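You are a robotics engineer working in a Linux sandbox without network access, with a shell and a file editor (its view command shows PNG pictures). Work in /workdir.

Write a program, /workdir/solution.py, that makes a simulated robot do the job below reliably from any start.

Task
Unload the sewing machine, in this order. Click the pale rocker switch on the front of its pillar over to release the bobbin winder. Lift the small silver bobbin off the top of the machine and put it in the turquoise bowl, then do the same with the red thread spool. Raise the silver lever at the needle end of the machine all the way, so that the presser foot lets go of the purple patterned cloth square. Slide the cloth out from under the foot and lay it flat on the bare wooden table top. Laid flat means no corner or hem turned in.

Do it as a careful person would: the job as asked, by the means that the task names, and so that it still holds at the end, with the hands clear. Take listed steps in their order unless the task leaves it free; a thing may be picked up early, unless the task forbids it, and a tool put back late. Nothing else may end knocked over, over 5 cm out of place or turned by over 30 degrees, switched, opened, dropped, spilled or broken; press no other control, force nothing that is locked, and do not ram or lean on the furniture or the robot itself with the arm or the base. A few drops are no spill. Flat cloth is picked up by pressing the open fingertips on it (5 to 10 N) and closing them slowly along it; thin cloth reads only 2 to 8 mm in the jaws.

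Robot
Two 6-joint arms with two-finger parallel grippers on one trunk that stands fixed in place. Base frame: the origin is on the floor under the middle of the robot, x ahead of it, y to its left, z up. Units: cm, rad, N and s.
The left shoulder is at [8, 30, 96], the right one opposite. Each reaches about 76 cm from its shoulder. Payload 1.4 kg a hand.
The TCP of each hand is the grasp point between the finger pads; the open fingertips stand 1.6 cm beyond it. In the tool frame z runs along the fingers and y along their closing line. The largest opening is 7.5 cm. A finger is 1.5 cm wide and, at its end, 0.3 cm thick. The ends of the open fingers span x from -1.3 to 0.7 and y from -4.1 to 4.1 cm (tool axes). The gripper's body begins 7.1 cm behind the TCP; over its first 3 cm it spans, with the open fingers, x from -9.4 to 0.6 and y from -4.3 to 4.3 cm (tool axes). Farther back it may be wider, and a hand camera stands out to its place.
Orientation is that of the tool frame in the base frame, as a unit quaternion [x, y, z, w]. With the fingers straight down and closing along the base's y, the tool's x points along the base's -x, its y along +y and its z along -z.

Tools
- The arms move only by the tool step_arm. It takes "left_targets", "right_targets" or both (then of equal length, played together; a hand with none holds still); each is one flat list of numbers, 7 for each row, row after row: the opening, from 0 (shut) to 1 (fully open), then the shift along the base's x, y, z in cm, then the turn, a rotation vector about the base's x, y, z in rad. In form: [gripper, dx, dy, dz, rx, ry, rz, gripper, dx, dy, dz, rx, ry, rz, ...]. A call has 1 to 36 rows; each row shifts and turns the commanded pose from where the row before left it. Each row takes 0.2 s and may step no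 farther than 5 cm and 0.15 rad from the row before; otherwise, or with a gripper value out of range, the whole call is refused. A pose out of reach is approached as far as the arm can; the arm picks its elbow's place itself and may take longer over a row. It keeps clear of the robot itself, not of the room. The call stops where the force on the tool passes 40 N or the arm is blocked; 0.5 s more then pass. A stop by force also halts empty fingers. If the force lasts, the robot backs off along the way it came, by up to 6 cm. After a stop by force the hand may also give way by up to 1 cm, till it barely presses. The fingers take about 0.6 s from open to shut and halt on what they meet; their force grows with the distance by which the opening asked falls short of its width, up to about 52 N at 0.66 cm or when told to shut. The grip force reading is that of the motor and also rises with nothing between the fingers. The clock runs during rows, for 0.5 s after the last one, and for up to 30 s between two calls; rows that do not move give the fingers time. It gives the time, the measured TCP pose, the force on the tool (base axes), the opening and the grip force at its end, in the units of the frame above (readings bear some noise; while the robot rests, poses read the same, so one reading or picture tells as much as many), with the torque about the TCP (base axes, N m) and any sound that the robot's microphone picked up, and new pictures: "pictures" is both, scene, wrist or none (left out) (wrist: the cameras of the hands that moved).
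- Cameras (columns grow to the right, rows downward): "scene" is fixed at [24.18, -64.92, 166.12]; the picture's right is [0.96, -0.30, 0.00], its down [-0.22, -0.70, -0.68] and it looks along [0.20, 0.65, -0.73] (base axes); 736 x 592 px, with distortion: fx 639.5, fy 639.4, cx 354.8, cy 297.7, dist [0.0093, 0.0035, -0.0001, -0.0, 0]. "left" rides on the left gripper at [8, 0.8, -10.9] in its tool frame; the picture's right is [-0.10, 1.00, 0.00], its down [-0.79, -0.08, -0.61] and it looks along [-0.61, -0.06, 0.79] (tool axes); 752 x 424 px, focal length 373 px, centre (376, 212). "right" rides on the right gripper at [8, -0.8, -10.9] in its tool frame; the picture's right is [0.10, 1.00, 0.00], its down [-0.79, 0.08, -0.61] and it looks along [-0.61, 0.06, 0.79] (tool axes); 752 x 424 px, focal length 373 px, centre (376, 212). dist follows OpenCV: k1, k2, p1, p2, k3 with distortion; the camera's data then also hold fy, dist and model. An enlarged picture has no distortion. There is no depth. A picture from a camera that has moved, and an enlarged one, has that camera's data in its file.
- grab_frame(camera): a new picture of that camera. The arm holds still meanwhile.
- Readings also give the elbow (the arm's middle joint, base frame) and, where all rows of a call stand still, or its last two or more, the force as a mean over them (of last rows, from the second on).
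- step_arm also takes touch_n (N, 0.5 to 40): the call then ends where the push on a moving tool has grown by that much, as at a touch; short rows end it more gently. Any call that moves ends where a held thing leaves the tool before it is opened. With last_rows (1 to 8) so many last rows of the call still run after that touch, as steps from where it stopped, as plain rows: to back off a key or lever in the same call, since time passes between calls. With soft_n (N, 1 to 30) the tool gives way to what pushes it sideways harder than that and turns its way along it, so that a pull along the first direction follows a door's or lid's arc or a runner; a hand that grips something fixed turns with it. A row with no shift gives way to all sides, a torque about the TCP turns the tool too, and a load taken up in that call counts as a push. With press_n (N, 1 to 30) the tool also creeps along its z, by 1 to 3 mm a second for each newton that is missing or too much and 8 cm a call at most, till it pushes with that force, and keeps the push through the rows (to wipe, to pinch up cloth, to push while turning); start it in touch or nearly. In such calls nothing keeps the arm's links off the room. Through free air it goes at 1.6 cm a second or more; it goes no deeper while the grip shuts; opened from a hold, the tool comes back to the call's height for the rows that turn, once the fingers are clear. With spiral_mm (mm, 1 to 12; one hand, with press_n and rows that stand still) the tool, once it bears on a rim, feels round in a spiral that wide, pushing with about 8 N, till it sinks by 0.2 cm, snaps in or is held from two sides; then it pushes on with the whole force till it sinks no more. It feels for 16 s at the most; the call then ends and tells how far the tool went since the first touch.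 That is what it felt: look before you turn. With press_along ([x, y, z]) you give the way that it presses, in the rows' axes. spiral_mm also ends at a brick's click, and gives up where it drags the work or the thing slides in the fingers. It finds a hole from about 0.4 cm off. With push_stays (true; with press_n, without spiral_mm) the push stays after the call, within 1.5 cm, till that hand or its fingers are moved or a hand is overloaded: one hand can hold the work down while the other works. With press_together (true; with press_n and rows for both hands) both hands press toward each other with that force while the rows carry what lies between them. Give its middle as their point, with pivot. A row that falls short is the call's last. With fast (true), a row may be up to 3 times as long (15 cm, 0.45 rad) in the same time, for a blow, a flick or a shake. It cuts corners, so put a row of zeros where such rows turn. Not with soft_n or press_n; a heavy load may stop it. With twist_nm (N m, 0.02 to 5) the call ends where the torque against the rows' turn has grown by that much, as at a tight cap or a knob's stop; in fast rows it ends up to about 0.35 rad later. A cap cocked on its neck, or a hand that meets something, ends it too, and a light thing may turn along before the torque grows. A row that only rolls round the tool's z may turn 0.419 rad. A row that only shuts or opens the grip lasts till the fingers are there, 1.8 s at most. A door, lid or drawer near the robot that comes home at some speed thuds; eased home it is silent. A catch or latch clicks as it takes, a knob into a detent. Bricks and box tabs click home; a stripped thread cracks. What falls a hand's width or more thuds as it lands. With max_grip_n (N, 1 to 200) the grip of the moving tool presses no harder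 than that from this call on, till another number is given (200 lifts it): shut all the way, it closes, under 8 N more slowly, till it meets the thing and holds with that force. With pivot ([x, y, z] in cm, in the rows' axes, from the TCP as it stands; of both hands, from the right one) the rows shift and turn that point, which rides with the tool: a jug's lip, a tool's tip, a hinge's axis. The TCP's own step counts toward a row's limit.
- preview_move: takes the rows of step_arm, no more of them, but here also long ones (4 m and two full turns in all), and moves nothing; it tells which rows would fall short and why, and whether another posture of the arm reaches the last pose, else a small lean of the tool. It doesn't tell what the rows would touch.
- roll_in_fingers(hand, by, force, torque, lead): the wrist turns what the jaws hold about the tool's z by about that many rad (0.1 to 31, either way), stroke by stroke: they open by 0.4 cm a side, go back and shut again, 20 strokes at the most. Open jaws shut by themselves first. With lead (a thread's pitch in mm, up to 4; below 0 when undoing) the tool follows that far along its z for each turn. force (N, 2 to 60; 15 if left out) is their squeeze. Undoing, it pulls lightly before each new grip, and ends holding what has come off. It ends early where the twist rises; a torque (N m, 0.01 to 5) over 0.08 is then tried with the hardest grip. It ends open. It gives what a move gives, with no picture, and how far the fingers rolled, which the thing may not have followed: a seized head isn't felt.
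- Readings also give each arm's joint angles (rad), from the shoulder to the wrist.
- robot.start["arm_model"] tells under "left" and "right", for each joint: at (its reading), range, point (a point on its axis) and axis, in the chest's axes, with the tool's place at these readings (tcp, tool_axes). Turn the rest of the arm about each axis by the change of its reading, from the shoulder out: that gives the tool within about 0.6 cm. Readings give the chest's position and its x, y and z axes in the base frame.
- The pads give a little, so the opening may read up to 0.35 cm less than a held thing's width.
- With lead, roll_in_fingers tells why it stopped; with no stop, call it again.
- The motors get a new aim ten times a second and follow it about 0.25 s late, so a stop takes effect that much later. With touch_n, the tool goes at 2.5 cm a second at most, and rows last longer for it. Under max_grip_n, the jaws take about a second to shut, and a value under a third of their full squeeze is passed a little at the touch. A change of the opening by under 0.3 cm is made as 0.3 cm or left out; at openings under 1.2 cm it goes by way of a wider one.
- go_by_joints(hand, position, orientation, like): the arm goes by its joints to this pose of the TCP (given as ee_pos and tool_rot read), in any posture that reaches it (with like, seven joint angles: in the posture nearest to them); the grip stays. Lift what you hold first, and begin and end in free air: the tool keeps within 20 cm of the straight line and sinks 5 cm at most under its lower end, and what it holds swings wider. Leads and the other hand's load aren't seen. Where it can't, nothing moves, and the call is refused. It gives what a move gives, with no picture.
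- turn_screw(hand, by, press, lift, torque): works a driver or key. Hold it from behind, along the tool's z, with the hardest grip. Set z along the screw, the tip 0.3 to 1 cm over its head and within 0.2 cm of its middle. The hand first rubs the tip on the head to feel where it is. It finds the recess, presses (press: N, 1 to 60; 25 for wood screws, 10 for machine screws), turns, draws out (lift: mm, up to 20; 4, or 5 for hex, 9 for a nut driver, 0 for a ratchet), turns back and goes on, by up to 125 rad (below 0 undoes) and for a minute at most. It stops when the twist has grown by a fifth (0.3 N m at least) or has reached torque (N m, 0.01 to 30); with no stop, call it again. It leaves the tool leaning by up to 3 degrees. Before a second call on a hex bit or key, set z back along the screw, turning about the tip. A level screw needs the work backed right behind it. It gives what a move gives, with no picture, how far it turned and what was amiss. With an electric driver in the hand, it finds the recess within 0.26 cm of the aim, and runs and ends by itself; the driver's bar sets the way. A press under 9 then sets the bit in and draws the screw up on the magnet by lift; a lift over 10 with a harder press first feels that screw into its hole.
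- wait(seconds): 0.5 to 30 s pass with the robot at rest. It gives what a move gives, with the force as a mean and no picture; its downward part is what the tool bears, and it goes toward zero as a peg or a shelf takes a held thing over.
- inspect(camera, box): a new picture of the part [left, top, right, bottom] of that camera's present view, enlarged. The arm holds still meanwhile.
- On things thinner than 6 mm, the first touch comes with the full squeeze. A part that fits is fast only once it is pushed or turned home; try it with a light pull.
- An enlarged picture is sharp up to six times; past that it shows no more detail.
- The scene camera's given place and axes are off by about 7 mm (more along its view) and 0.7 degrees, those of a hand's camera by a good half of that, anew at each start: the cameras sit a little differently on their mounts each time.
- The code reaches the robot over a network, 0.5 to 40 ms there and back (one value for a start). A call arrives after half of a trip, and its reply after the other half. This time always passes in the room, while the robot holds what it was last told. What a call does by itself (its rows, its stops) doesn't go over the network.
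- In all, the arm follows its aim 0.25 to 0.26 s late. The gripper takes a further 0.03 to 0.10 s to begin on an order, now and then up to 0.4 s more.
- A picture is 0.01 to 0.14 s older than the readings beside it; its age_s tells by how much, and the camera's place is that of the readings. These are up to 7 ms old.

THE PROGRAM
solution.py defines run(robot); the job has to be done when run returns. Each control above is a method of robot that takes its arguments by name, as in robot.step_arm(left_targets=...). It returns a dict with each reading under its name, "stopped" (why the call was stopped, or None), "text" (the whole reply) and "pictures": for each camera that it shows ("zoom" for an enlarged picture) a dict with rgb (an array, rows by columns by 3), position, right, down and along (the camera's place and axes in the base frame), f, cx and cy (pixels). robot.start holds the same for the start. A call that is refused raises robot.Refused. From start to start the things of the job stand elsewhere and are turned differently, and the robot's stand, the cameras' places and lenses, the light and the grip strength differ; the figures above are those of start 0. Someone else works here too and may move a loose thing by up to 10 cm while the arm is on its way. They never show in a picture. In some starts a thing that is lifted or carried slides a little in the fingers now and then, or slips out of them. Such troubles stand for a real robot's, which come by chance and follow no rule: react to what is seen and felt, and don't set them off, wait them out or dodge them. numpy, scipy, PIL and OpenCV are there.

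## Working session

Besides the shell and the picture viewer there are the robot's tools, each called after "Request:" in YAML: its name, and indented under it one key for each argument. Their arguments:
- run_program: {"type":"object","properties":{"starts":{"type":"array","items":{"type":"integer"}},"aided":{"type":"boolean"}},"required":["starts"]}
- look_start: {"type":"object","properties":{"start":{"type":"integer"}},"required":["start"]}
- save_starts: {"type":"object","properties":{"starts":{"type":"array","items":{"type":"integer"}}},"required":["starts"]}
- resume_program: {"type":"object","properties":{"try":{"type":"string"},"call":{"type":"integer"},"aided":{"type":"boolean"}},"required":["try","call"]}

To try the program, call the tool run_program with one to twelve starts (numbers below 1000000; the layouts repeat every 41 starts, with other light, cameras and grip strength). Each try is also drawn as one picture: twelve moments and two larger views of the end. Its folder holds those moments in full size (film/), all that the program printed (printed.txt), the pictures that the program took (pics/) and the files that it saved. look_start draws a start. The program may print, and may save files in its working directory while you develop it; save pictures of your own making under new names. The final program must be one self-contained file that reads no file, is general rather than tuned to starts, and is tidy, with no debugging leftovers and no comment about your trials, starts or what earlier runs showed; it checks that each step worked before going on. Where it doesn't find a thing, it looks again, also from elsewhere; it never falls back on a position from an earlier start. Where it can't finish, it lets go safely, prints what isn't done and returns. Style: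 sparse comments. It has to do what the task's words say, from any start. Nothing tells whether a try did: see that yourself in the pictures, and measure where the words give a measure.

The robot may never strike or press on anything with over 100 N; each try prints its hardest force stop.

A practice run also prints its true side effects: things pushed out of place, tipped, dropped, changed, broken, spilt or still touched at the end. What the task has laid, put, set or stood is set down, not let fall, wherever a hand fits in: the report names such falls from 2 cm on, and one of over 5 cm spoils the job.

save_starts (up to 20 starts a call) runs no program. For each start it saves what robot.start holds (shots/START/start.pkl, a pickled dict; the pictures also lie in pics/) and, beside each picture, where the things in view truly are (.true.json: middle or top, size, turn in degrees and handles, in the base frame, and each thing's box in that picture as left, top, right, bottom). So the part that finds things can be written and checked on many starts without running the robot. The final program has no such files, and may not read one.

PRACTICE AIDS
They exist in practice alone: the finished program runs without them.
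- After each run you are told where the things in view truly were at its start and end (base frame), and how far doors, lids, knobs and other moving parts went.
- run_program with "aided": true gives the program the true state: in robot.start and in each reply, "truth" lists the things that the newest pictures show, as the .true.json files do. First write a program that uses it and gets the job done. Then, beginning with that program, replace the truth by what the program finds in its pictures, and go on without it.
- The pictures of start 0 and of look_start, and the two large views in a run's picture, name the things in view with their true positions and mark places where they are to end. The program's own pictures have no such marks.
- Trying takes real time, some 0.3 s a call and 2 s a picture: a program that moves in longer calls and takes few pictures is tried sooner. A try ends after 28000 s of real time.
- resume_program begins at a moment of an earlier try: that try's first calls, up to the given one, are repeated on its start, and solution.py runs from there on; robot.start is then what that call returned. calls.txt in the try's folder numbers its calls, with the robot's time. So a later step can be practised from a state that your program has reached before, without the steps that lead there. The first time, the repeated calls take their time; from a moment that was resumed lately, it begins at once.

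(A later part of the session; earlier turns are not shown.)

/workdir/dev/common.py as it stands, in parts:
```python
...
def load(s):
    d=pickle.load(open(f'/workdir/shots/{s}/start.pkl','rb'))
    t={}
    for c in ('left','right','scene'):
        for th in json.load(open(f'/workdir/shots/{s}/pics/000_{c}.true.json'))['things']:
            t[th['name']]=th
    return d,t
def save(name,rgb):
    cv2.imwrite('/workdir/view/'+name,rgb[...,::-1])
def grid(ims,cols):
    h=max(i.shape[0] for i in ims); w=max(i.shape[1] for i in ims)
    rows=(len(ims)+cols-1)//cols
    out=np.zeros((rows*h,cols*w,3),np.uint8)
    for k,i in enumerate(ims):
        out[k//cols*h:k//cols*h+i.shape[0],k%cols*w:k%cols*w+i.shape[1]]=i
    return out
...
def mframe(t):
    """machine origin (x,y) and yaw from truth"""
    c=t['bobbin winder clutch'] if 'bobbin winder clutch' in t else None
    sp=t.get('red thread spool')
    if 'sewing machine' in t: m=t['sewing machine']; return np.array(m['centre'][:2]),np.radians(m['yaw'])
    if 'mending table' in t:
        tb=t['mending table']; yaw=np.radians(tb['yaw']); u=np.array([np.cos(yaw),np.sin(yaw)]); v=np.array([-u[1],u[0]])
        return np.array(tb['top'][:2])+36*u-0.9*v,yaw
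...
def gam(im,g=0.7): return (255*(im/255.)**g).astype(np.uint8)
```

View /workdir/view/a.png

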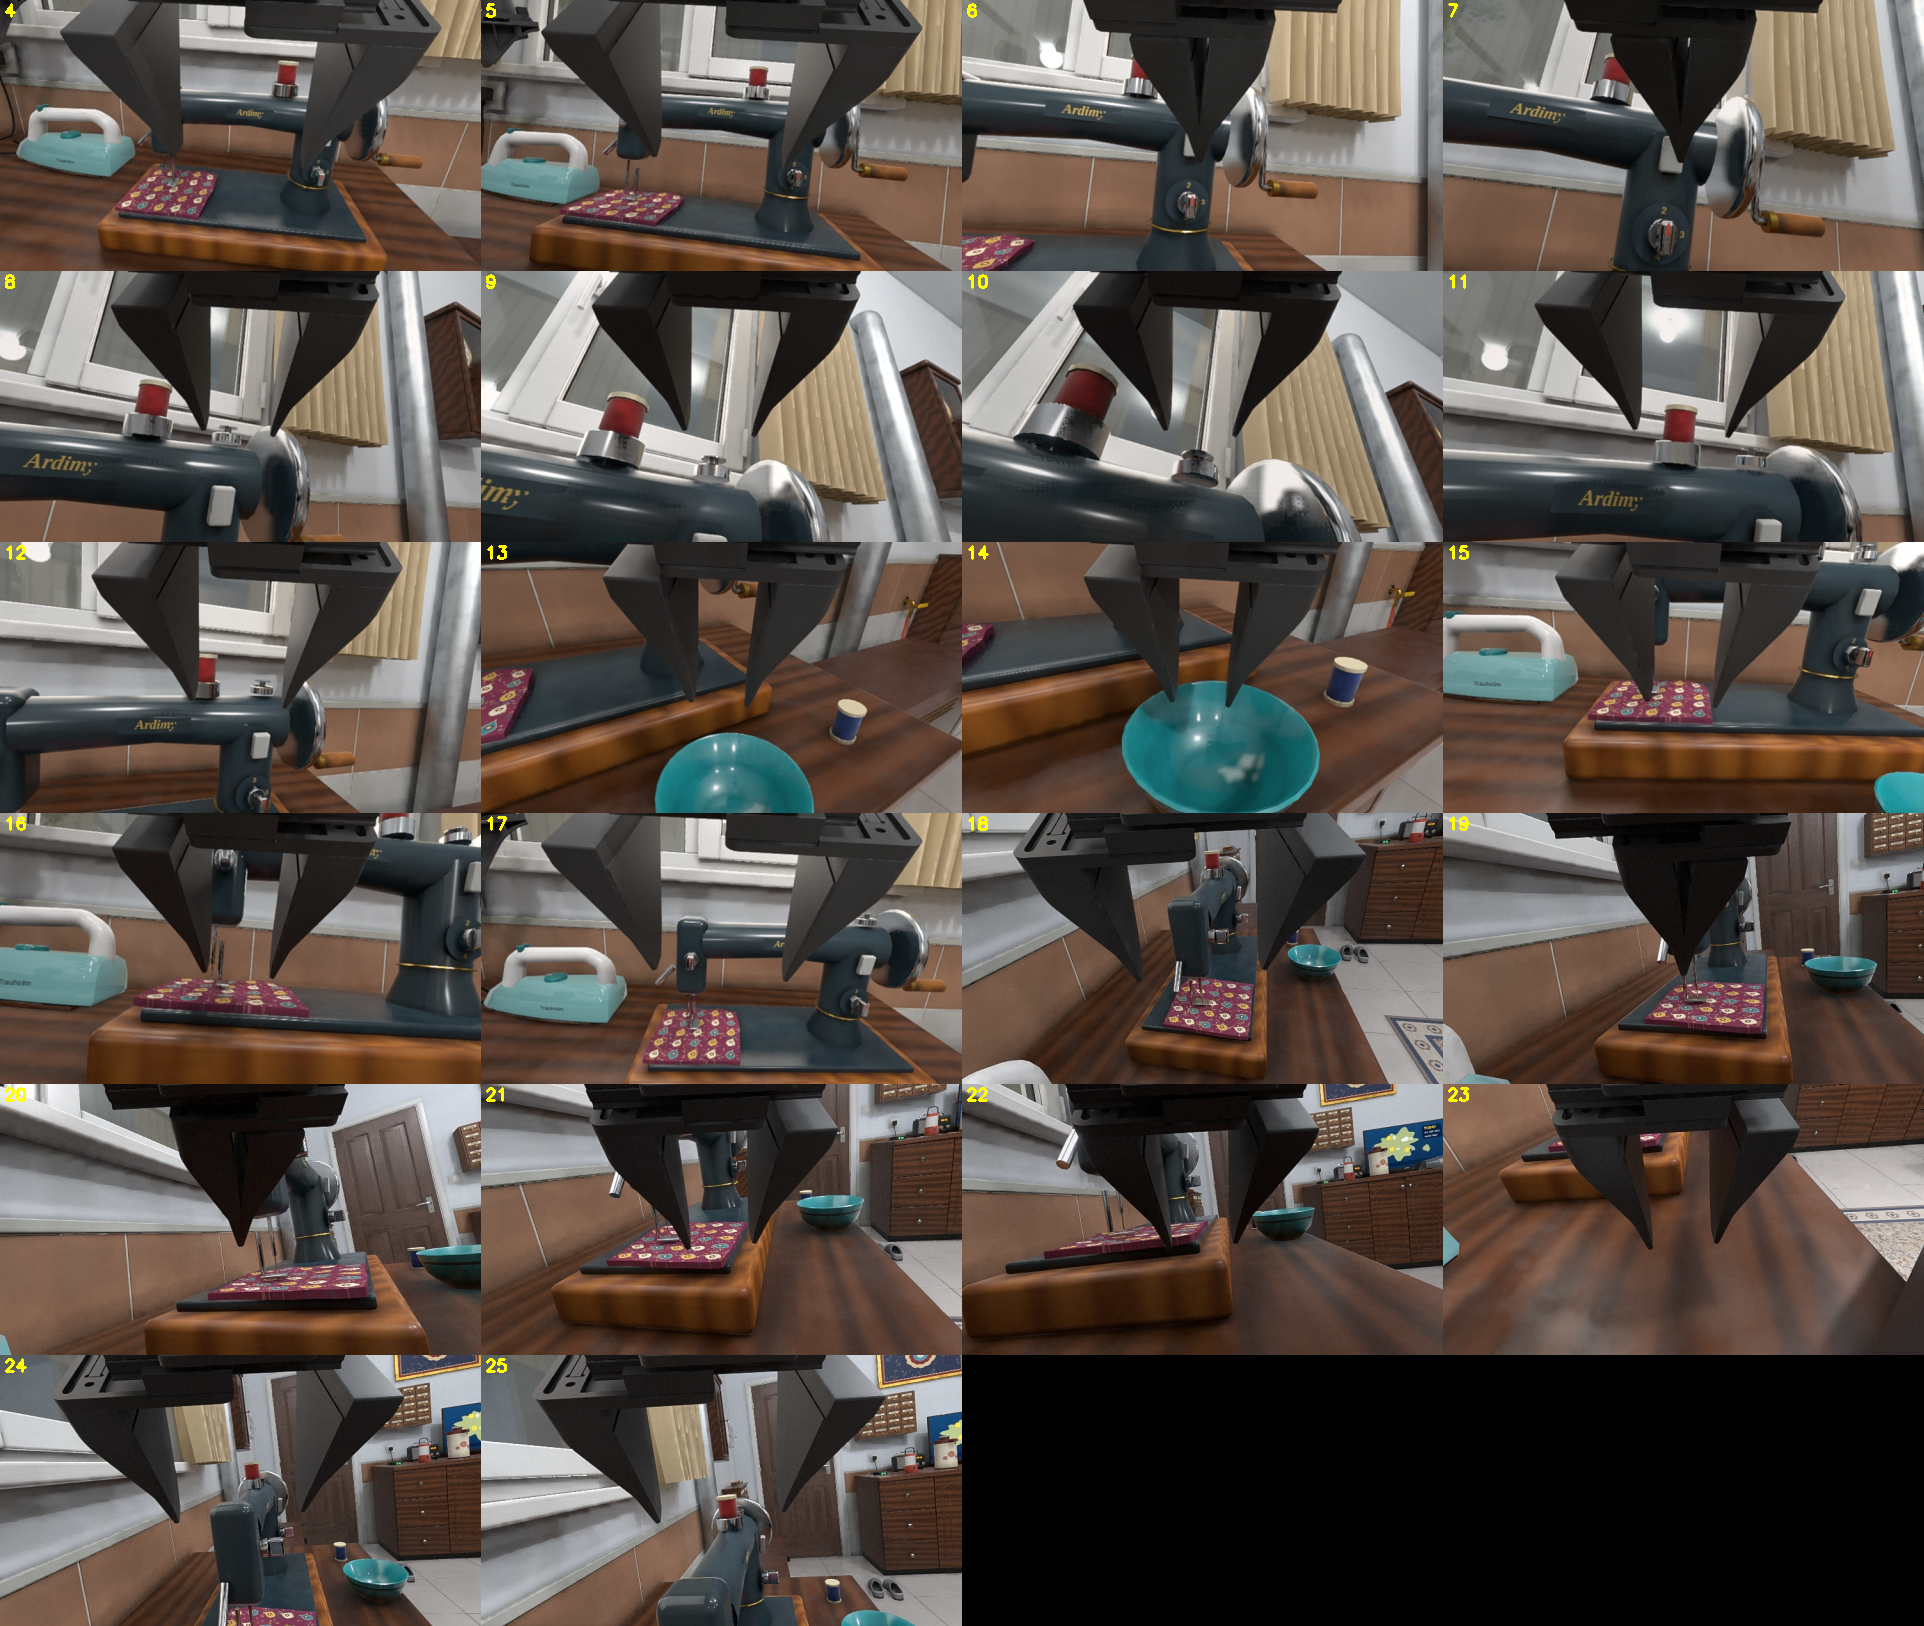

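```bash
cd /workdir/dev; cat > v0.py <<'EOF'
import cv2
import numpy as np
from scipy.spatial import ConvexHull
from scipy.spatial.transform import Rotation as Rot

def rotm(v): return Rot.from_rotvec(v).as_matrix()
def pose(R, p):
    T = np.eye(4); T[:3, :3], T[:3, 3] = R, p
    return T
def xf(T, P): return np.asarray(P, float) @ T[:3, :3].T + T[:3, 3]
inv=np.linalg.inv

def box(lo, hi, r=0.0):
    lo, hi = np.array(lo, float) + r, np.array(hi, float) - r
    signs = np.array(np.meshgrid([-1, 1], [-1, 1], [-1, 1])).reshape(3, -1).T
    dirs = np.array([[1, 0, 0], [0, 1, 0], [0, 0, 1], [1, 1, 0], [1, 0, 1], [0, 1, 1], [1, 1, 1]], float)
    dirs /= np.linalg.norm(dirs, axis=1)[:, None]
    return np.concatenate([np.where(s > 0, hi, lo) + r * s * (dirs if r else dirs[:1]) for s in signs])

def lathe(origin, axis, rings, n=24):
    axis = np.array(axis, float); axis/=np.linalg.norm(axis)
    a = np.cross(axis, [0, 1, 0] if abs(axis[1]) < 0.9 else [1, 0, 0]); a /= np.linalg.norm(a)
    t = np.arange(n)[:, None] * 2 * np.pi / n
    circle = np.cos(t) * a + np.sin(t) * np.cross(axis, a)
    return np.concatenate([np.array(origin) + h * axis + r * circle for h, r in rings])

class Part:
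    def __init__(self, stuff, points, name=''):
        self.stuff, self.points, self.name = stuff, np.asarray(points, float), name
        hull = ConvexHull(self.points)
        eq = hull.equations
        self.planes = np.unique(eq.round(4), axis=0)
        self.centre = self.points.mean(0)
        f, k = np.nonzero(hull.neighbors > np.arange(len(eq))[:, None])
        g = hull.neighbors[f, k]
        bent = np.abs(eq[f] - eq[g]).max(1) > 1e-4
        f, k, g = f[bent], k[bent], g[bent]
        self.ends = np.c_[hull.simplices[f, (k + 1) % 3], hull.simplices[f, (k + 2) % 3]]
        self.sides = eq[f], eq[g]

    def hit(self, eye, rays):
        gap = -(self.planes[:, :3] @ eye + self.planes[:, 3])
        rate = rays @ self.planes[:, :3].T
        t = gap / np.where(np.abs(rate) < 1e-9, 1e-9, rate)
        near = np.where(rate < 0, t, -np.inf).max(1)
        far = np.where(rate >= 0, t, np.inf).min(1)
        return np.where((near < far) & (near > 0), near, np.inf)

    def outline(self, eye, spacing):
        e = np.r_[eye, 1]
        ends = self.ends[(self.sides[0] @ e > 0) != (self.sides[1] @ e > 0)]
        a, b = self.points[ends[:, 0]], self.points[ends[:, 1]]
        normal = np.cross(a - eye, b - eye)
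        span = np.linalg.norm(normal, axis=1)
        normal /= span[:, None]
        normal *= np.sign(((a - self.centre) * normal).sum(1))[:, None]
        angle = np.arctan2(span, ((a - eye) * (b - eye)).sum(1))
        run = np.r_[0, np.cumsum(angle)]
        at = np.arange(spacing / 2, run[-1], spacing)
        i = np.searchsorted(run, at) - 1
        w = (at - run[i]) / angle[i]
        return a[i] + (b[i] - a[i]) * w[:, None], normal[i], (ends[i], w)

class View:
    def __init__(self, pic):
        rgb = pic['rgb']
        self.f, self.c = float(pic['f']), np.array([pic['cx'], pic['cy']], float) - 0.5
        if pic.get('dist') is not None:
            new = np.array([[self.f, 0, self.c[0]], [0, self.f, self.c[1]], [0, 0, 1]])
            old = new.copy(); old[1, 1] = pic.get('fy', self.f)
            rgb = cv2.undistort(rgb, old, np.array(pic['dist'], float), None, new)
        axes = np.c_[pic['right'], pic['down'], pic['along']]
        self.given = pose(Rot.from_matrix(axes).as_matrix(), pic['position'])
        self.rgb = rgb
        self.soft = cv2.GaussianBlur(rgb.astype(np.float32), (0, 0), 0.8)
        self.size = np.array(rgb.shape[1::-1])
        self.free = np.ones(rgb.shape[:2], np.uint8)
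    def project(self, T, P):
        q = (np.asarray(P, float) - T[:3, 3]) @ T[:3, :3]
        return self.c + self.f * q[..., :2] / np.maximum(q[..., 2:], 1e-3)
    def rays(self, T, px):
        q = np.c_[(np.atleast_2d(px) - self.c) / self.f, np.ones(len(np.atleast_2d(px)))] @ T[:3, :3].T
        return q / np.linalg.norm(q, axis=1)[:, None]
    def usable(self, px, margin=3):
        ok = ((px > margin) & (px < self.size - 1 - margin)).all(-1)
        i = np.clip(px, 0, self.size - 1).round().astype(int)
        return ok & (self.free[i[..., 1], i[..., 0]] > 0)

def feats(rgb):
    l = np.log(rgb + 6.0)
    return np.stack([l.mean(-1), l[..., 2] - l[..., 0], l[..., 0] - l[..., 1]], -1)

# contrast of a stuff against its background in (lightness, blueness, redness)
def contrast(a, b):
    if a == b: return None
    if a == 'teal': return {'room': (-0.5, 2.5, 0), 'wood': (0, 1.6, 0), 'cloth': (0, 1.6, 0),'white':(-2,0,0),'chrome':(-1,1.5,0),'red':(0,0,-1.5)}.get(b)
    if a == 'white': return (2, 0, 0) if b == 'teal' else None
    if a == 'red': return (0, 0, 1.8)
    if a == 'cream': return {'red':(0,0,-1.8),'room':(0.5,-3,0),'teal':(1.5,0,0)}.get(b,(0.5,-3,0))
    if a == 'wood': return {'room': (1.5, -1.5, 0),'teal':(0,-1.6,0)}.get(b)
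    if a == 'finger': return (-2,0,0)
    if a == 'chrome': return {'red':(0,0,-1.5),'room':(0,0,0),'teal':(0,0,0),'cloth':(0,0,-1.5)}.get(b)
    if a == 'cloth': return {'teal':(0,0,1.5),'wood':(0,2,1)}.get(b)

class Edges:
    def __init__(self, view, T, parts, step=6):
        eye = T[:3, 3]
        found = [p.outline(eye, step / view.f) for p in parts]
        P = np.concatenate([f[0] for f in found]); N = np.concatenate([f[1] for f in found])
        owner = np.concatenate([np.full(len(f[0]), i) for i, f in enumerate(found)])
        ends = np.concatenate([f[2][0] for f in found]); w = np.concatenate([f[2][1] for f in found])
        keep = ((P - eye) @ T[:3, 2] > 2) & view.usable(view.project(T, P))
        P, N, owner, ends, w = P[keep], N[keep], owner[keep], ends[keep], w[keep]
        dist = np.linalg.norm(P - eye, axis=1)
        side = N * (dist * 1.5 / view.f)[:, None]
        rays = np.r_[P - side, P + side] - eye
        depth = np.array([p.hit(eye, rays) for p in parts])
        first = np.where(np.isfinite(depth.min(0)), depth.argmin(0), -1)
        inner, outer = np.split(first, 2)
        behind = depth.min(0)[len(P):] > 1 - 0.6 / dist
        W = [contrast(parts[i].stuff, parts[j].stuff if j >= 0 else 'room') for i, j in zip(owner, outer)]
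        keep = (inner == owner) & behind & np.array([x is not None for x in W], bool)
        self.P, self.N, self.owner, self.ends, self.w = P[keep], N[keep], owner[keep], ends[keep], w[keep]
        self.W = np.array([x for x, k in zip(W, keep) if k], np.float32).reshape(-1, 3)
        n = self.N @ T[:3, :2]
        self.n = n / np.linalg.norm(n, axis=1)[:, None]
        self.px = view.project(T, self.P)

    def evidence(self, view, reach, gap=2):
        t = np.arange(-reach - gap, reach + gap + 1, dtype=np.float32)
        along = self.n[:, ::-1] * [1, -1]
        prof = 0
        for s in (-2, 0, 2):
            at = ((self.px + s * along)[:, None] + t[:, None] * self.n[:, None]).astype(np.float32)
            prof = prof + cv2.remap(view.soft, at, None, cv2.INTER_LINEAR, borderMode=cv2.BORDER_REPLICATE) / 3
        F = feats(prof)
        d = F[:, :-2 * gap] - F[:, 2 * gap:]
        e = (d * self.W[:, None]).sum(-1)
        plain = ~self.W.any(1)
        e[plain] = 0.7*np.linalg.norm(d[plain], axis=-1)
        e *= view.usable(self.px[:, None] + t[gap:-gap, None] * self.n[:, None], 1)
        return np.tanh(np.maximum(e, 0)), prof

def nudge(T, x, pivot):
    R = rotm(x[3:])
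    return pose(R, pivot + x[:3] - R @ pivot) @ T

def jac(view, T, E, pivot):
    q = (E.P - T[:3, 3]) @ T[:3, :3]
    g = view.f / q[:, 2:] * np.c_[E.n, -(E.n * q[:, :2]).sum(1) / q[:, 2]] @ T[:3, :3].T
    return -np.c_[g, np.cross(E.P - pivot, g)]

def match(view, E, reach):
    ev, prof = E.evidence(view, reach)
    t = np.arange(-reach, reach + 1)
    k = (ev * np.exp(-0.5 * (t / (0.9*reach)) ** 2)).argmax(1)
    rows = np.arange(len(k))
    strength = ev[rows, k]
    # half-way crossing between the colours on both sides
    idx = np.clip(k[:, None] + 2 + np.arange(-3, 4), 0, prof.shape[1] - 1)
    seg = prof[rows[:, None], idx]
    d = seg[:, -1] - seg[:, 0]
    grad = np.maximum((np.diff(seg, axis=1) * d[:, None]).sum(-1), 0) ** 2 + 1e-6
    off = t[k] + grad @ np.arange(-2.5, 3) / grad.sum(1)
    return off, strength

def offset(T, T0, pivot):
    D = T @ inv(T0)
    return np.r_[xf(D, pivot) - pivot, Rot.from_matrix(D[:3, :3]).as_rotvec()]

def coarse(view, T, parts, cov, pivot, rng, step=8):
    E = Edges(view, T, parts, step)
    if len(E.P)<10: return T
    J = jac(view, T, E, pivot)
    L = np.linalg.cholesky(cov)
    JL = J @ L
    spread = np.sqrt((JL ** 2).sum(1))
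    reach = int(np.clip(3 * np.percentile(spread,80), 6, 90))
    ev, _ = E.evidence(view, reach)
    rows = np.arange(len(ev))
    pop = np.zeros((1, 6)); 
    for scale, count in ((1.0, 6000), (0.3, 3000), (0.12, 2000), (0.05, 1000)):
        blur = max(1.0, scale * reach / 18)
        wide = cv2.GaussianBlur(cv2.dilate(ev, np.ones((1, 2 * int(blur/2) + 1))), (0, 1), blur)
        wide = np.pad(wide - 0.5*wide.mean(1,keepdims=True), ((0, 0), (1, 1)))
        z = np.r_[pop, pop[rng.integers(len(pop), size=count)] + scale * rng.standard_normal((count, 6))]
        i = np.clip((z @ JL.T).round().astype(int) + reach + 1, 0, 2 * reach + 2)
        score = wide[rows, i].mean(1) - 0.003 * (z ** 2).sum(1)
        pop = z[np.argsort(-score)[:max(6,int(40*scale))]]
    return nudge(T, L @ pop[0], pivot)

def refine(view, T, T0, parts, cov, pivot, reaches=(10, 6, 4, 3), step=5):
    info = inv(cov)
    for reach in reaches:
        E = Edges(view, T, parts, step)
        if len(E.P) < 10: return T0, cov, 0.0, E
        off, strength = match(view, E, reach)
        J = jac(view, T, E, pivot)
        x0, x = offset(T, T0, pivot), np.zeros(6)
        for it in range(6):
            r = off - J @ x
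            w = strength ** 2 / (1 + (r / (reach / 3)) ** 2) ** 2 / (8 * (reach / 3) ** 2)
            H = J.T @ (J * w[:, None]) + info
            x = np.linalg.solve(H, J.T @ (w * off) - info @ x0)
        T = nudge(T, x, pivot)
    E.off, E.strength, E.res = off, strength, off - J @ x
    return T, inv(H), float(np.mean((np.abs(E.res) < 1.5) & (strength > 0.3))), E
EOF
cat > model0.py <<'EOF'
from v0 import *
D=dict(bx=21,by=10.5,bt=80.5,br=1.0,ex=18.5,ey=8.5,et=81.5,er=0.3,f0=4.4,f1=3.6,fz=85.5,p0=3.5,p1=3.4,az=96.5,a0=2.4,a1=2.7,au1=-1.,a2=3.4,au2=6.,a3=3.5,ae=15.,
 hu0=-15.8,hu1=-11.2,hv=2.6,hz0=88.,hz1=100.,hr=0.8,rw=0.9,rh=1.5,rv0=-0.8,rv1=0.1,rr=0.2,sr=1.35,sf=1.5,sz=104.3,cr=2.0,cz=101.6,cz0=99.9,kr=1.5,kz=101.2,kz0=100.1,wr=5.8,wu0=16.3,wu1=17.7,lr=0.35,ll=4.2,l0=0.,lv=1.1,bz=101.7)
def build(d,rocker=16,lever=50):
    g=type('G',(),d); Z=[0,0,1]; U=[1,0,0]
    P=[]
    A=lambda s,p,n: P.append(Part(s,p,n))
    A('wood',box([-g.bx,-g.by,76],[g.bx,g.by,g.bt],g.br),'base')
    A('teal',box([-g.ex,-g.ey,g.bt],[g.ex,g.ey,g.et],g.er),'bed')
    A('teal',lathe([11,0,0],Z,[(81.4,g.f0),(g.fz,g.f1)]),'foot')
    A('teal',lathe([11,0,0],Z,[(g.fz,g.p0),(96.5,g.p1)]),'pillar')
    A('teal',lathe([0,0,g.az],U,[(-12,g.a0),(g.au1,g.a1)]),'arm0')
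    A('teal',lathe([0,0,g.az],U,[(g.au1,g.a1),(g.au2,g.a2)]),'arm1')
    A('teal',lathe([0,0,g.az],U,[(g.au2,g.a2),(g.ae,g.a3)]),'arm2')
    A('teal',box([g.hu0,-g.hv,g.hz0],[g.hu1,g.hv,g.hz1],g.hr),'head')
    A('white',box([-g.rw,g.rv0,-g.rh],[g.rw,g.rv1,g.rh],g.rr)@rotm([np.radians(rocker-8),0,0]).T+[11,-4,95],'rocker')
    A('red',lathe([5,0,0],Z,[(100.5,g.sr),(g.sz,g.sr)]),'thread')
    A('cream',lathe([5,0,0],Z,[(g.sz,g.sf),(104.6,g.sf)]),'flange')
    A('chrome',lathe([5,0,0],Z,[(g.cz0,g.cr),(g.cz,g.cr)]),'cup')
    A('chrome',lathe([12.5,0,0],Z,[(g.kz0,g.kr),(g.kz,g.kr)]),'kcup')
    A('chrome',lathe([12.5,0,0],Z,[(g.bz,1.03),(101.8,1.03)]),'bobbin')
    A('chrome',lathe([0,0,96.5],U,[(g.wu0,g.wr-.5),(g.wu0+.4,g.wr),(g.wu1-.4,g.wr),(g.wu1,g.wr-.5)],32),'wheel')
    a=np.radians(lever)
    A('chrome',lathe([-16.3,g.lv,92],[-np.cos(a),0,-np.sin(a)],[(g.l0,g.lr),(g.ll,g.lr)],12),'lever')
    A('none',box([-14.7,-5.4,93.3],[-12.3,-2.5,95.7]),'knob')
    A('none',box([9.8,-6.3,87.8],[12.2,-3.5,90.2]),'knob')
    A('none',lathe([0,0,90.5],U,[(21,1.1),(28,1.1)],8),'crank')
    A('cloth',np.array([[x,y,z] for x,y in ((-5.5,4.4),(-18.2,4.7),(-19.1,-8.1),(-6.4,-8.3)) for z in (81.5,82.15)]),'cloth')
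    return P
EOF
cat > t1.py <<'EOF'
from common import *; from model0 import *
def MT(s):
    d,t=load(s); o,yaw=mframe(t); return pose(rotm([0,0,yaw]),np.r_[o,0])
def draw(view,T,parts,flip=False,z=1):
    im=cv2.resize(gam(view.rgb,0.8),None,fx=z,fy=z); E=Edges(view,T,parts,3)
    for p in E.px: cv2.circle(im,tuple(((p+0.5)*z-0.5).round().astype(int)),0 if z==1 else 1,(0,255,0),-1)
    return im[::-1,::-1] if flip else im
if __name__=='__main__':
    parts=build(D); rng=np.random.default_rng(0); ims=[]
    for s in (4,8):
        log=pickle.load(open(f'/workdir/runs/007_start{s}/log.pkl','rb'))
        for r in log[1:4]:
            v=View(r['pic']); T0=inv(MT(s))@v.given; cov=np.diag([.7]*3+[.012]*3)**2
            T=coarse(v,T0,parts,cov,T0[:3,3],rng); T,C,q,E=refine(v,T,T0,parts,cov,T0[:3,3],(20,14,10,8))
            print(q,offset(T,T0,T0[:3,3]).round(3)); ims.append(draw(v,T,parts))
    save('a.png',grid(ims,3))
EOF
time python3 t1.py
```

```text
0.682825484764543 [ 0.198  0.136 -0.109  0.001 -0.007 -0.005]
0.43952802359882004 [-0.128  0.139 -0.391  0.001 -0.006 -0.004]
0.585949177877429 [ 0.18   0.521 -0.118 -0.003 -0.008 -0.005]
0.4612005856515373 [ 0.103  0.347 -0.902  0.004  0.    -0.005]
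0.2972972972972973 [ 0.079  0.042  0.284  0.003  0.003 -0.005]
0.36742424242424243 [ 0.01   0.397  0.169  0.001 -0.003 -0.002]
real	0m1.494s
user	0m2.497s
sys	0m0.173s
```

View /workdir/view/a.png

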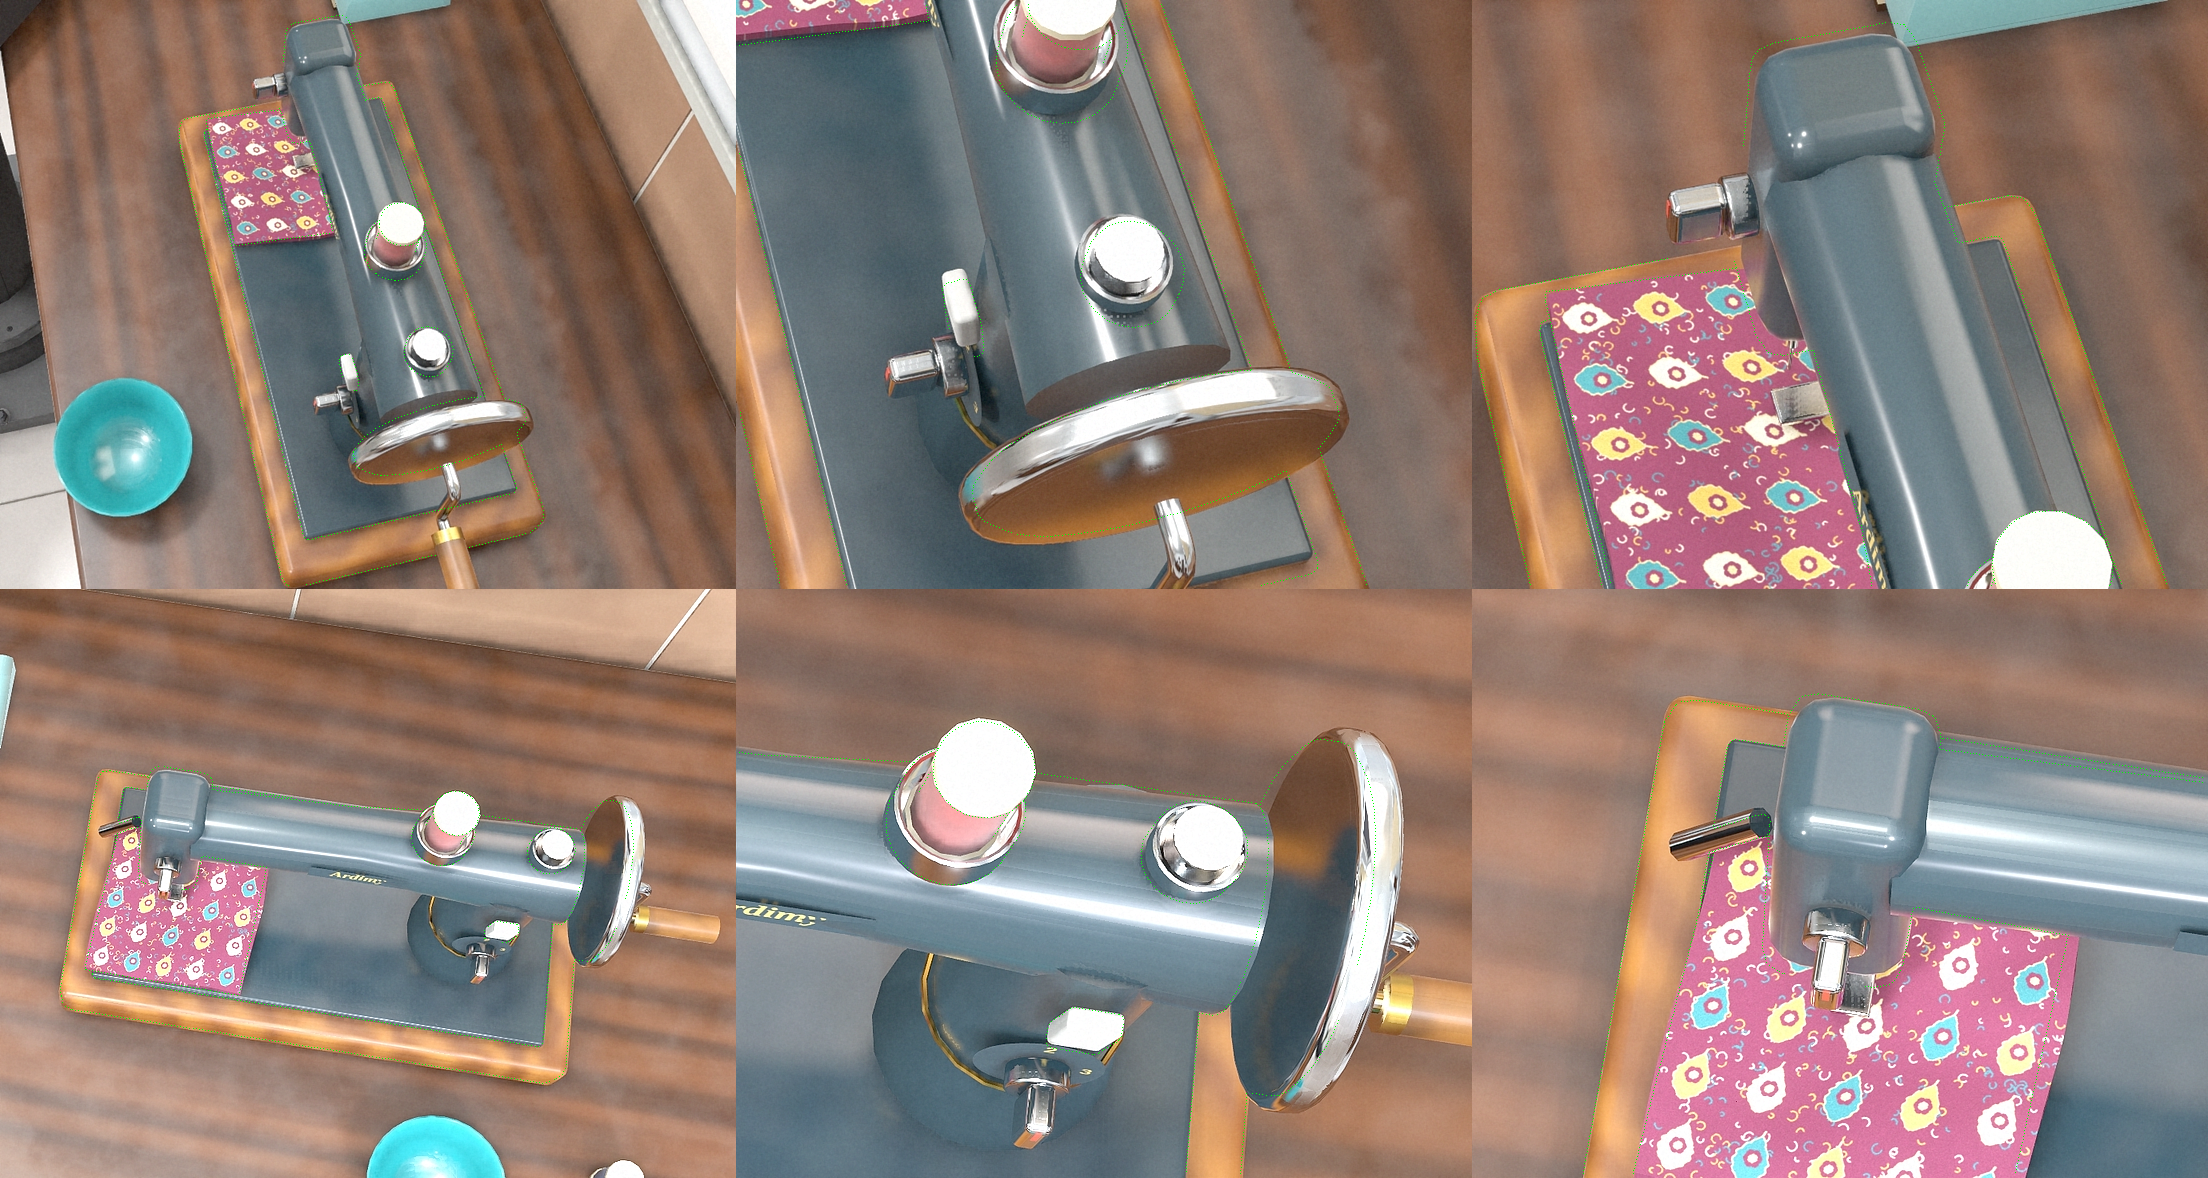

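```bash
cd /workdir/dev; cat > fing0.py <<'EOF'
from v0 import *
F=dict(x0=0.68,x1=0.68,x2=0.68,x3=0.68,zt=1.6,yt=0.2,zk=-0.6,yk=0.5,zs=-5.3,ys=1.9,zb=-6.2,yb=2.0,tt=0.0,z1=0.3,t1=-1.3,tk=-1.8,ts=-5.0,yi=0.0)
def fingers(d,w):
    g=type('G',(),d); out=[]
    for s in (-1,1):
        P=lambda L:[[x,s*(w/2+y),z] for x,y,z in L]
        kink=[(g.x1,g.yi,g.zk),(g.x1,g.yk,g.zk),(g.tk,g.yi,g.zk),(g.tk,g.yi+0.1,g.zk)]
        out.append(Part('finger',P([(g.x0,g.yi,g.zt),(g.x0,g.yt,g.zt),(g.tt,g.yi,g.zt),(g.t1,g.yi,g.z1)]+kink)))
        out.append(Part('finger',P(kink+[(g.x2,g.yi,g.zs),(g.x2,g.ys,g.zs),(g.x3,g.yb,g.zb),(g.x3,g.yi,g.zb),(g.ts,g.yi,g.zs),(g.ts,g.yi+0.5,g.zs)])))
    return out
def toolT(st,h): return pose(Rot.from_quat(st[h+'_tool_rot']).as_matrix(),st[h+'_ee_pos'])
EOF
cat > joint.py <<'EOF'
from v0 import *
def joint(items,D,build,free,sig,reach,groups=None,step=4):
    """items: dict(view,T,T0,cov,pivot,arg,group) ; one Gauss-Newton pass"""
    keys=free; G=sorted({it['group'] for it in items}); n=len(keys)+6*len(G)
    rowsJ=[];rowsr=[];rowss=[]; cache={}
    for it in items:
        if it['arg'] not in cache:
            base=build(D,it['arg']); cache[it['arg']]=(base,[[ (q.points-p.points)/0.01 for p,q in zip(base,build({**D,k:D[k]+0.01},it['arg']))] for k in keys])
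        parts,dP=cache[it['arg']]; v=it['view']
        E=Edges(v,it['T'],parts,step)
        if len(E.P)<10: continue
        off,s=match(v,E,reach); Jp=jac(v,it['T'],E,it['pivot']); g=-Jp[:,:3]
        J=np.zeros((len(off),n)); gi=len(keys)+6*G.index(it['group']); J[:,gi:gi+6]=Jp
        for ki in range(len(keys)):
            for o in np.unique(E.owner):
                d=dP[ki][o]
                if not d.any(): continue
                m=E.owner==o
                J[m,ki]=((d[E.ends[m,0]]*(1-E.w[m,None])+d[E.ends[m,1]]*E.w[m,None])*g[m]).sum(1)
        rowsJ.append(J);rowsr.append(off);rowss.append(s)
    J=np.concatenate(rowsJ); r0=np.concatenate(rowsr); s=np.concatenate(rowss)
    info=np.zeros((n,n)); x0=np.zeros(n); info[:len(keys),:len(keys)]=np.eye(len(keys))/sig**2
    for it in items:
        gi=len(keys)+6*G.index(it['group']); info[gi:gi+6,gi:gi+6]=inv(it['cov']); x0[gi:gi+6]=offset(it['T'],it['T0'],it['pivot'])
    x=np.zeros(n)
    for k in range(5):
        r=r0-J@x; w=s**2/(1+(r/(reach/3))**2)**2/(8*(reach/3)**2)
        H=J.T@(J*w[:,None])+info; x=np.linalg.solve(H,J.T@(w*r0)-info@x0)
    for k,dx in zip(keys,x): D[k]+=dx
    for it in items:
        gi=len(keys)+6*G.index(it['group']); it['T']=nudge(it['T'],x[gi:gi+6],it['pivot'])
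    print('reach',reach,'inl',np.mean((np.abs(r)<1.5)&(s>0.3)).round(3),'med',np.median(np.abs(r)).round(2))
    return dict(zip(keys,np.sqrt(np.diag(inv(H)))))
EOF
cat > t2.py <<'EOF'
from common import *; from fing0 import *; from joint import joint; from t1 import draw
import v0
rng=np.random.default_rng(0); items=[]
cov=np.diag([.3]*3+[.005]*3)**2
def add(pic,st,h,group):
    v=View(pic); T0=inv(toolT(st,h))@v.given
    if pic['f']<400: v.free[340:]=0
    items.append(dict(view=v,T=T0,T0=T0,cov=cov,pivot=T0[:3,3],arg=round(st[h+'_grip_width'],1),group=group,h=h))
log=pickle.load(open('/workdir/runs/006_start30/log.pkl','rb'))
for r in log[8:]: add(r['pic'],r['st'],r['cam'],'a'+r['cam'])
for s in (4,8):
    log=pickle.load(open(f'/workdir/runs/007_start{s}/log.pkl','rb'))
    for i in (6,9,10,11,12,17,20,24,25): r=log[i]; add(r['pic'],r['st'],r['cam'],'b%d'%s+r['cam'])
for s in range(0,41):
    d,t=load(s); add(d['pictures']['right'],d,'right','s%d'%s)
seen={}
for it in items:
    if it['group'] not in seen:
        T=coarse(it['view'],it['T0'],fingers(F,it['arg']),cov,it['pivot'],rng); seen[it['group']]=T
    it['T']=seen[it['group']]
free=[k for k in F if k not in('x1','x2','x3','yi')]+['yi','x1','x2','x3']
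for reach in (12,8,6,5,4,3,3): sd=joint(items,F,fingers,free,0.1,reach)
print({k:(round(F[k],2),round(sd[k],2)) for k in free})
O=np.array([offset(it['T'],it['T0'],it['pivot']) for it in {it['group']:it for it in items}.values()]); print(O.mean(0).round(3),O.std(0).round(3))
for h in('left','right'): print(h,[it['T0'] for it in items if it['h']==h][0].round(4))
save('a.png',grid([draw(it['view'],it['T'],fingers(F,it['arg'])) for it in [items[i] for i in (0,1,3,5,31,32)]],2))
pickle.dump(F,open('F.pkl','wb'))
EOF
time python3 t2.py
```

```text
reach 12 inl 0.444 med 1.59
reach 8 inl 0.56 med 1.05
reach 6 inl 0.6 med 0.88
reach 5 inl 0.621 med 0.79
reach 4 inl 0.637 med 0.69
reach 3 inl 0.645 med 0.59
reach 3 inl 0.653 med 0.55
{'x0': (np.float64(0.66), np.float64(0.03)), 'zt': (np.float64(1.35), np.float64(0.05)), 'yt': (np.float64(0.22), np.float64(0.01)), 'zk': (np.float64(-1.28), np.float64(0.05)), 'yk': (np.float64(0.6), np.float64(0.01)), 'zs': (np.float64(-5.22), np.float64(0.04)), 'ys': (np.float64(2.17), np.float64(0.02)), 'zb': (np.float64(-6.14), np.float64(0.07)), 'yb': (np.float64(2.34), np.float64(0.03)), 'tt': (np.float64(-0.33), np.float64(0.07)), 'z1': (np.float64(0.37), np.float64(0.08)), 't1': (np.float64(-1.34), np.float64(0.07)), 'tk': (np.float64(-2.39), np.float64(0.05)), 'ts': (np.float64(-4.83), np.float64(0.08)), 'yi': (np.float64(-0.05), np.float64(0.01)), 'x1': (np.float64(0.75), np.float64(0.04)), 'x2': (np.float64(0.82), np.float64(0.04)), 'x3': (np.float64(0.58), np.float64(0.06))}
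[ 0.027 -0.03   0.012  0.     0.    -0.   ] [0.226 0.207 0.207 0.002 0.001 0.001]
left [[-9.71000e-02 -7.85700e-01 -6.10900e-01  8.06870e+00]
 [ 9.95300e-01 -7.72000e-02 -5.89000e-02  7.65600e-01]
 [-9.00000e-04 -6.13700e-01  7.89500e-01 -1.10613e+01]
 [ 0.00000e+00  0.00000e+00  0.00000e+00  1.00000e+00]]
right [[ 9.85000e-02 -7.85900e-01 -6.10500e-01  8.11610e+00]
 [ 9.95100e-01  7.82000e-02  5.99000e-02 -8.33100e-01]
 [ 7.00000e-04 -6.13400e-01  7.89800e-01 -1.08533e+01]
 [ 0.00000e+00  0.00000e+00  0.00000e+00  1.00000e+00]]
real	0m4.233s
user	0m6.054s
sys	0m0.630s
```

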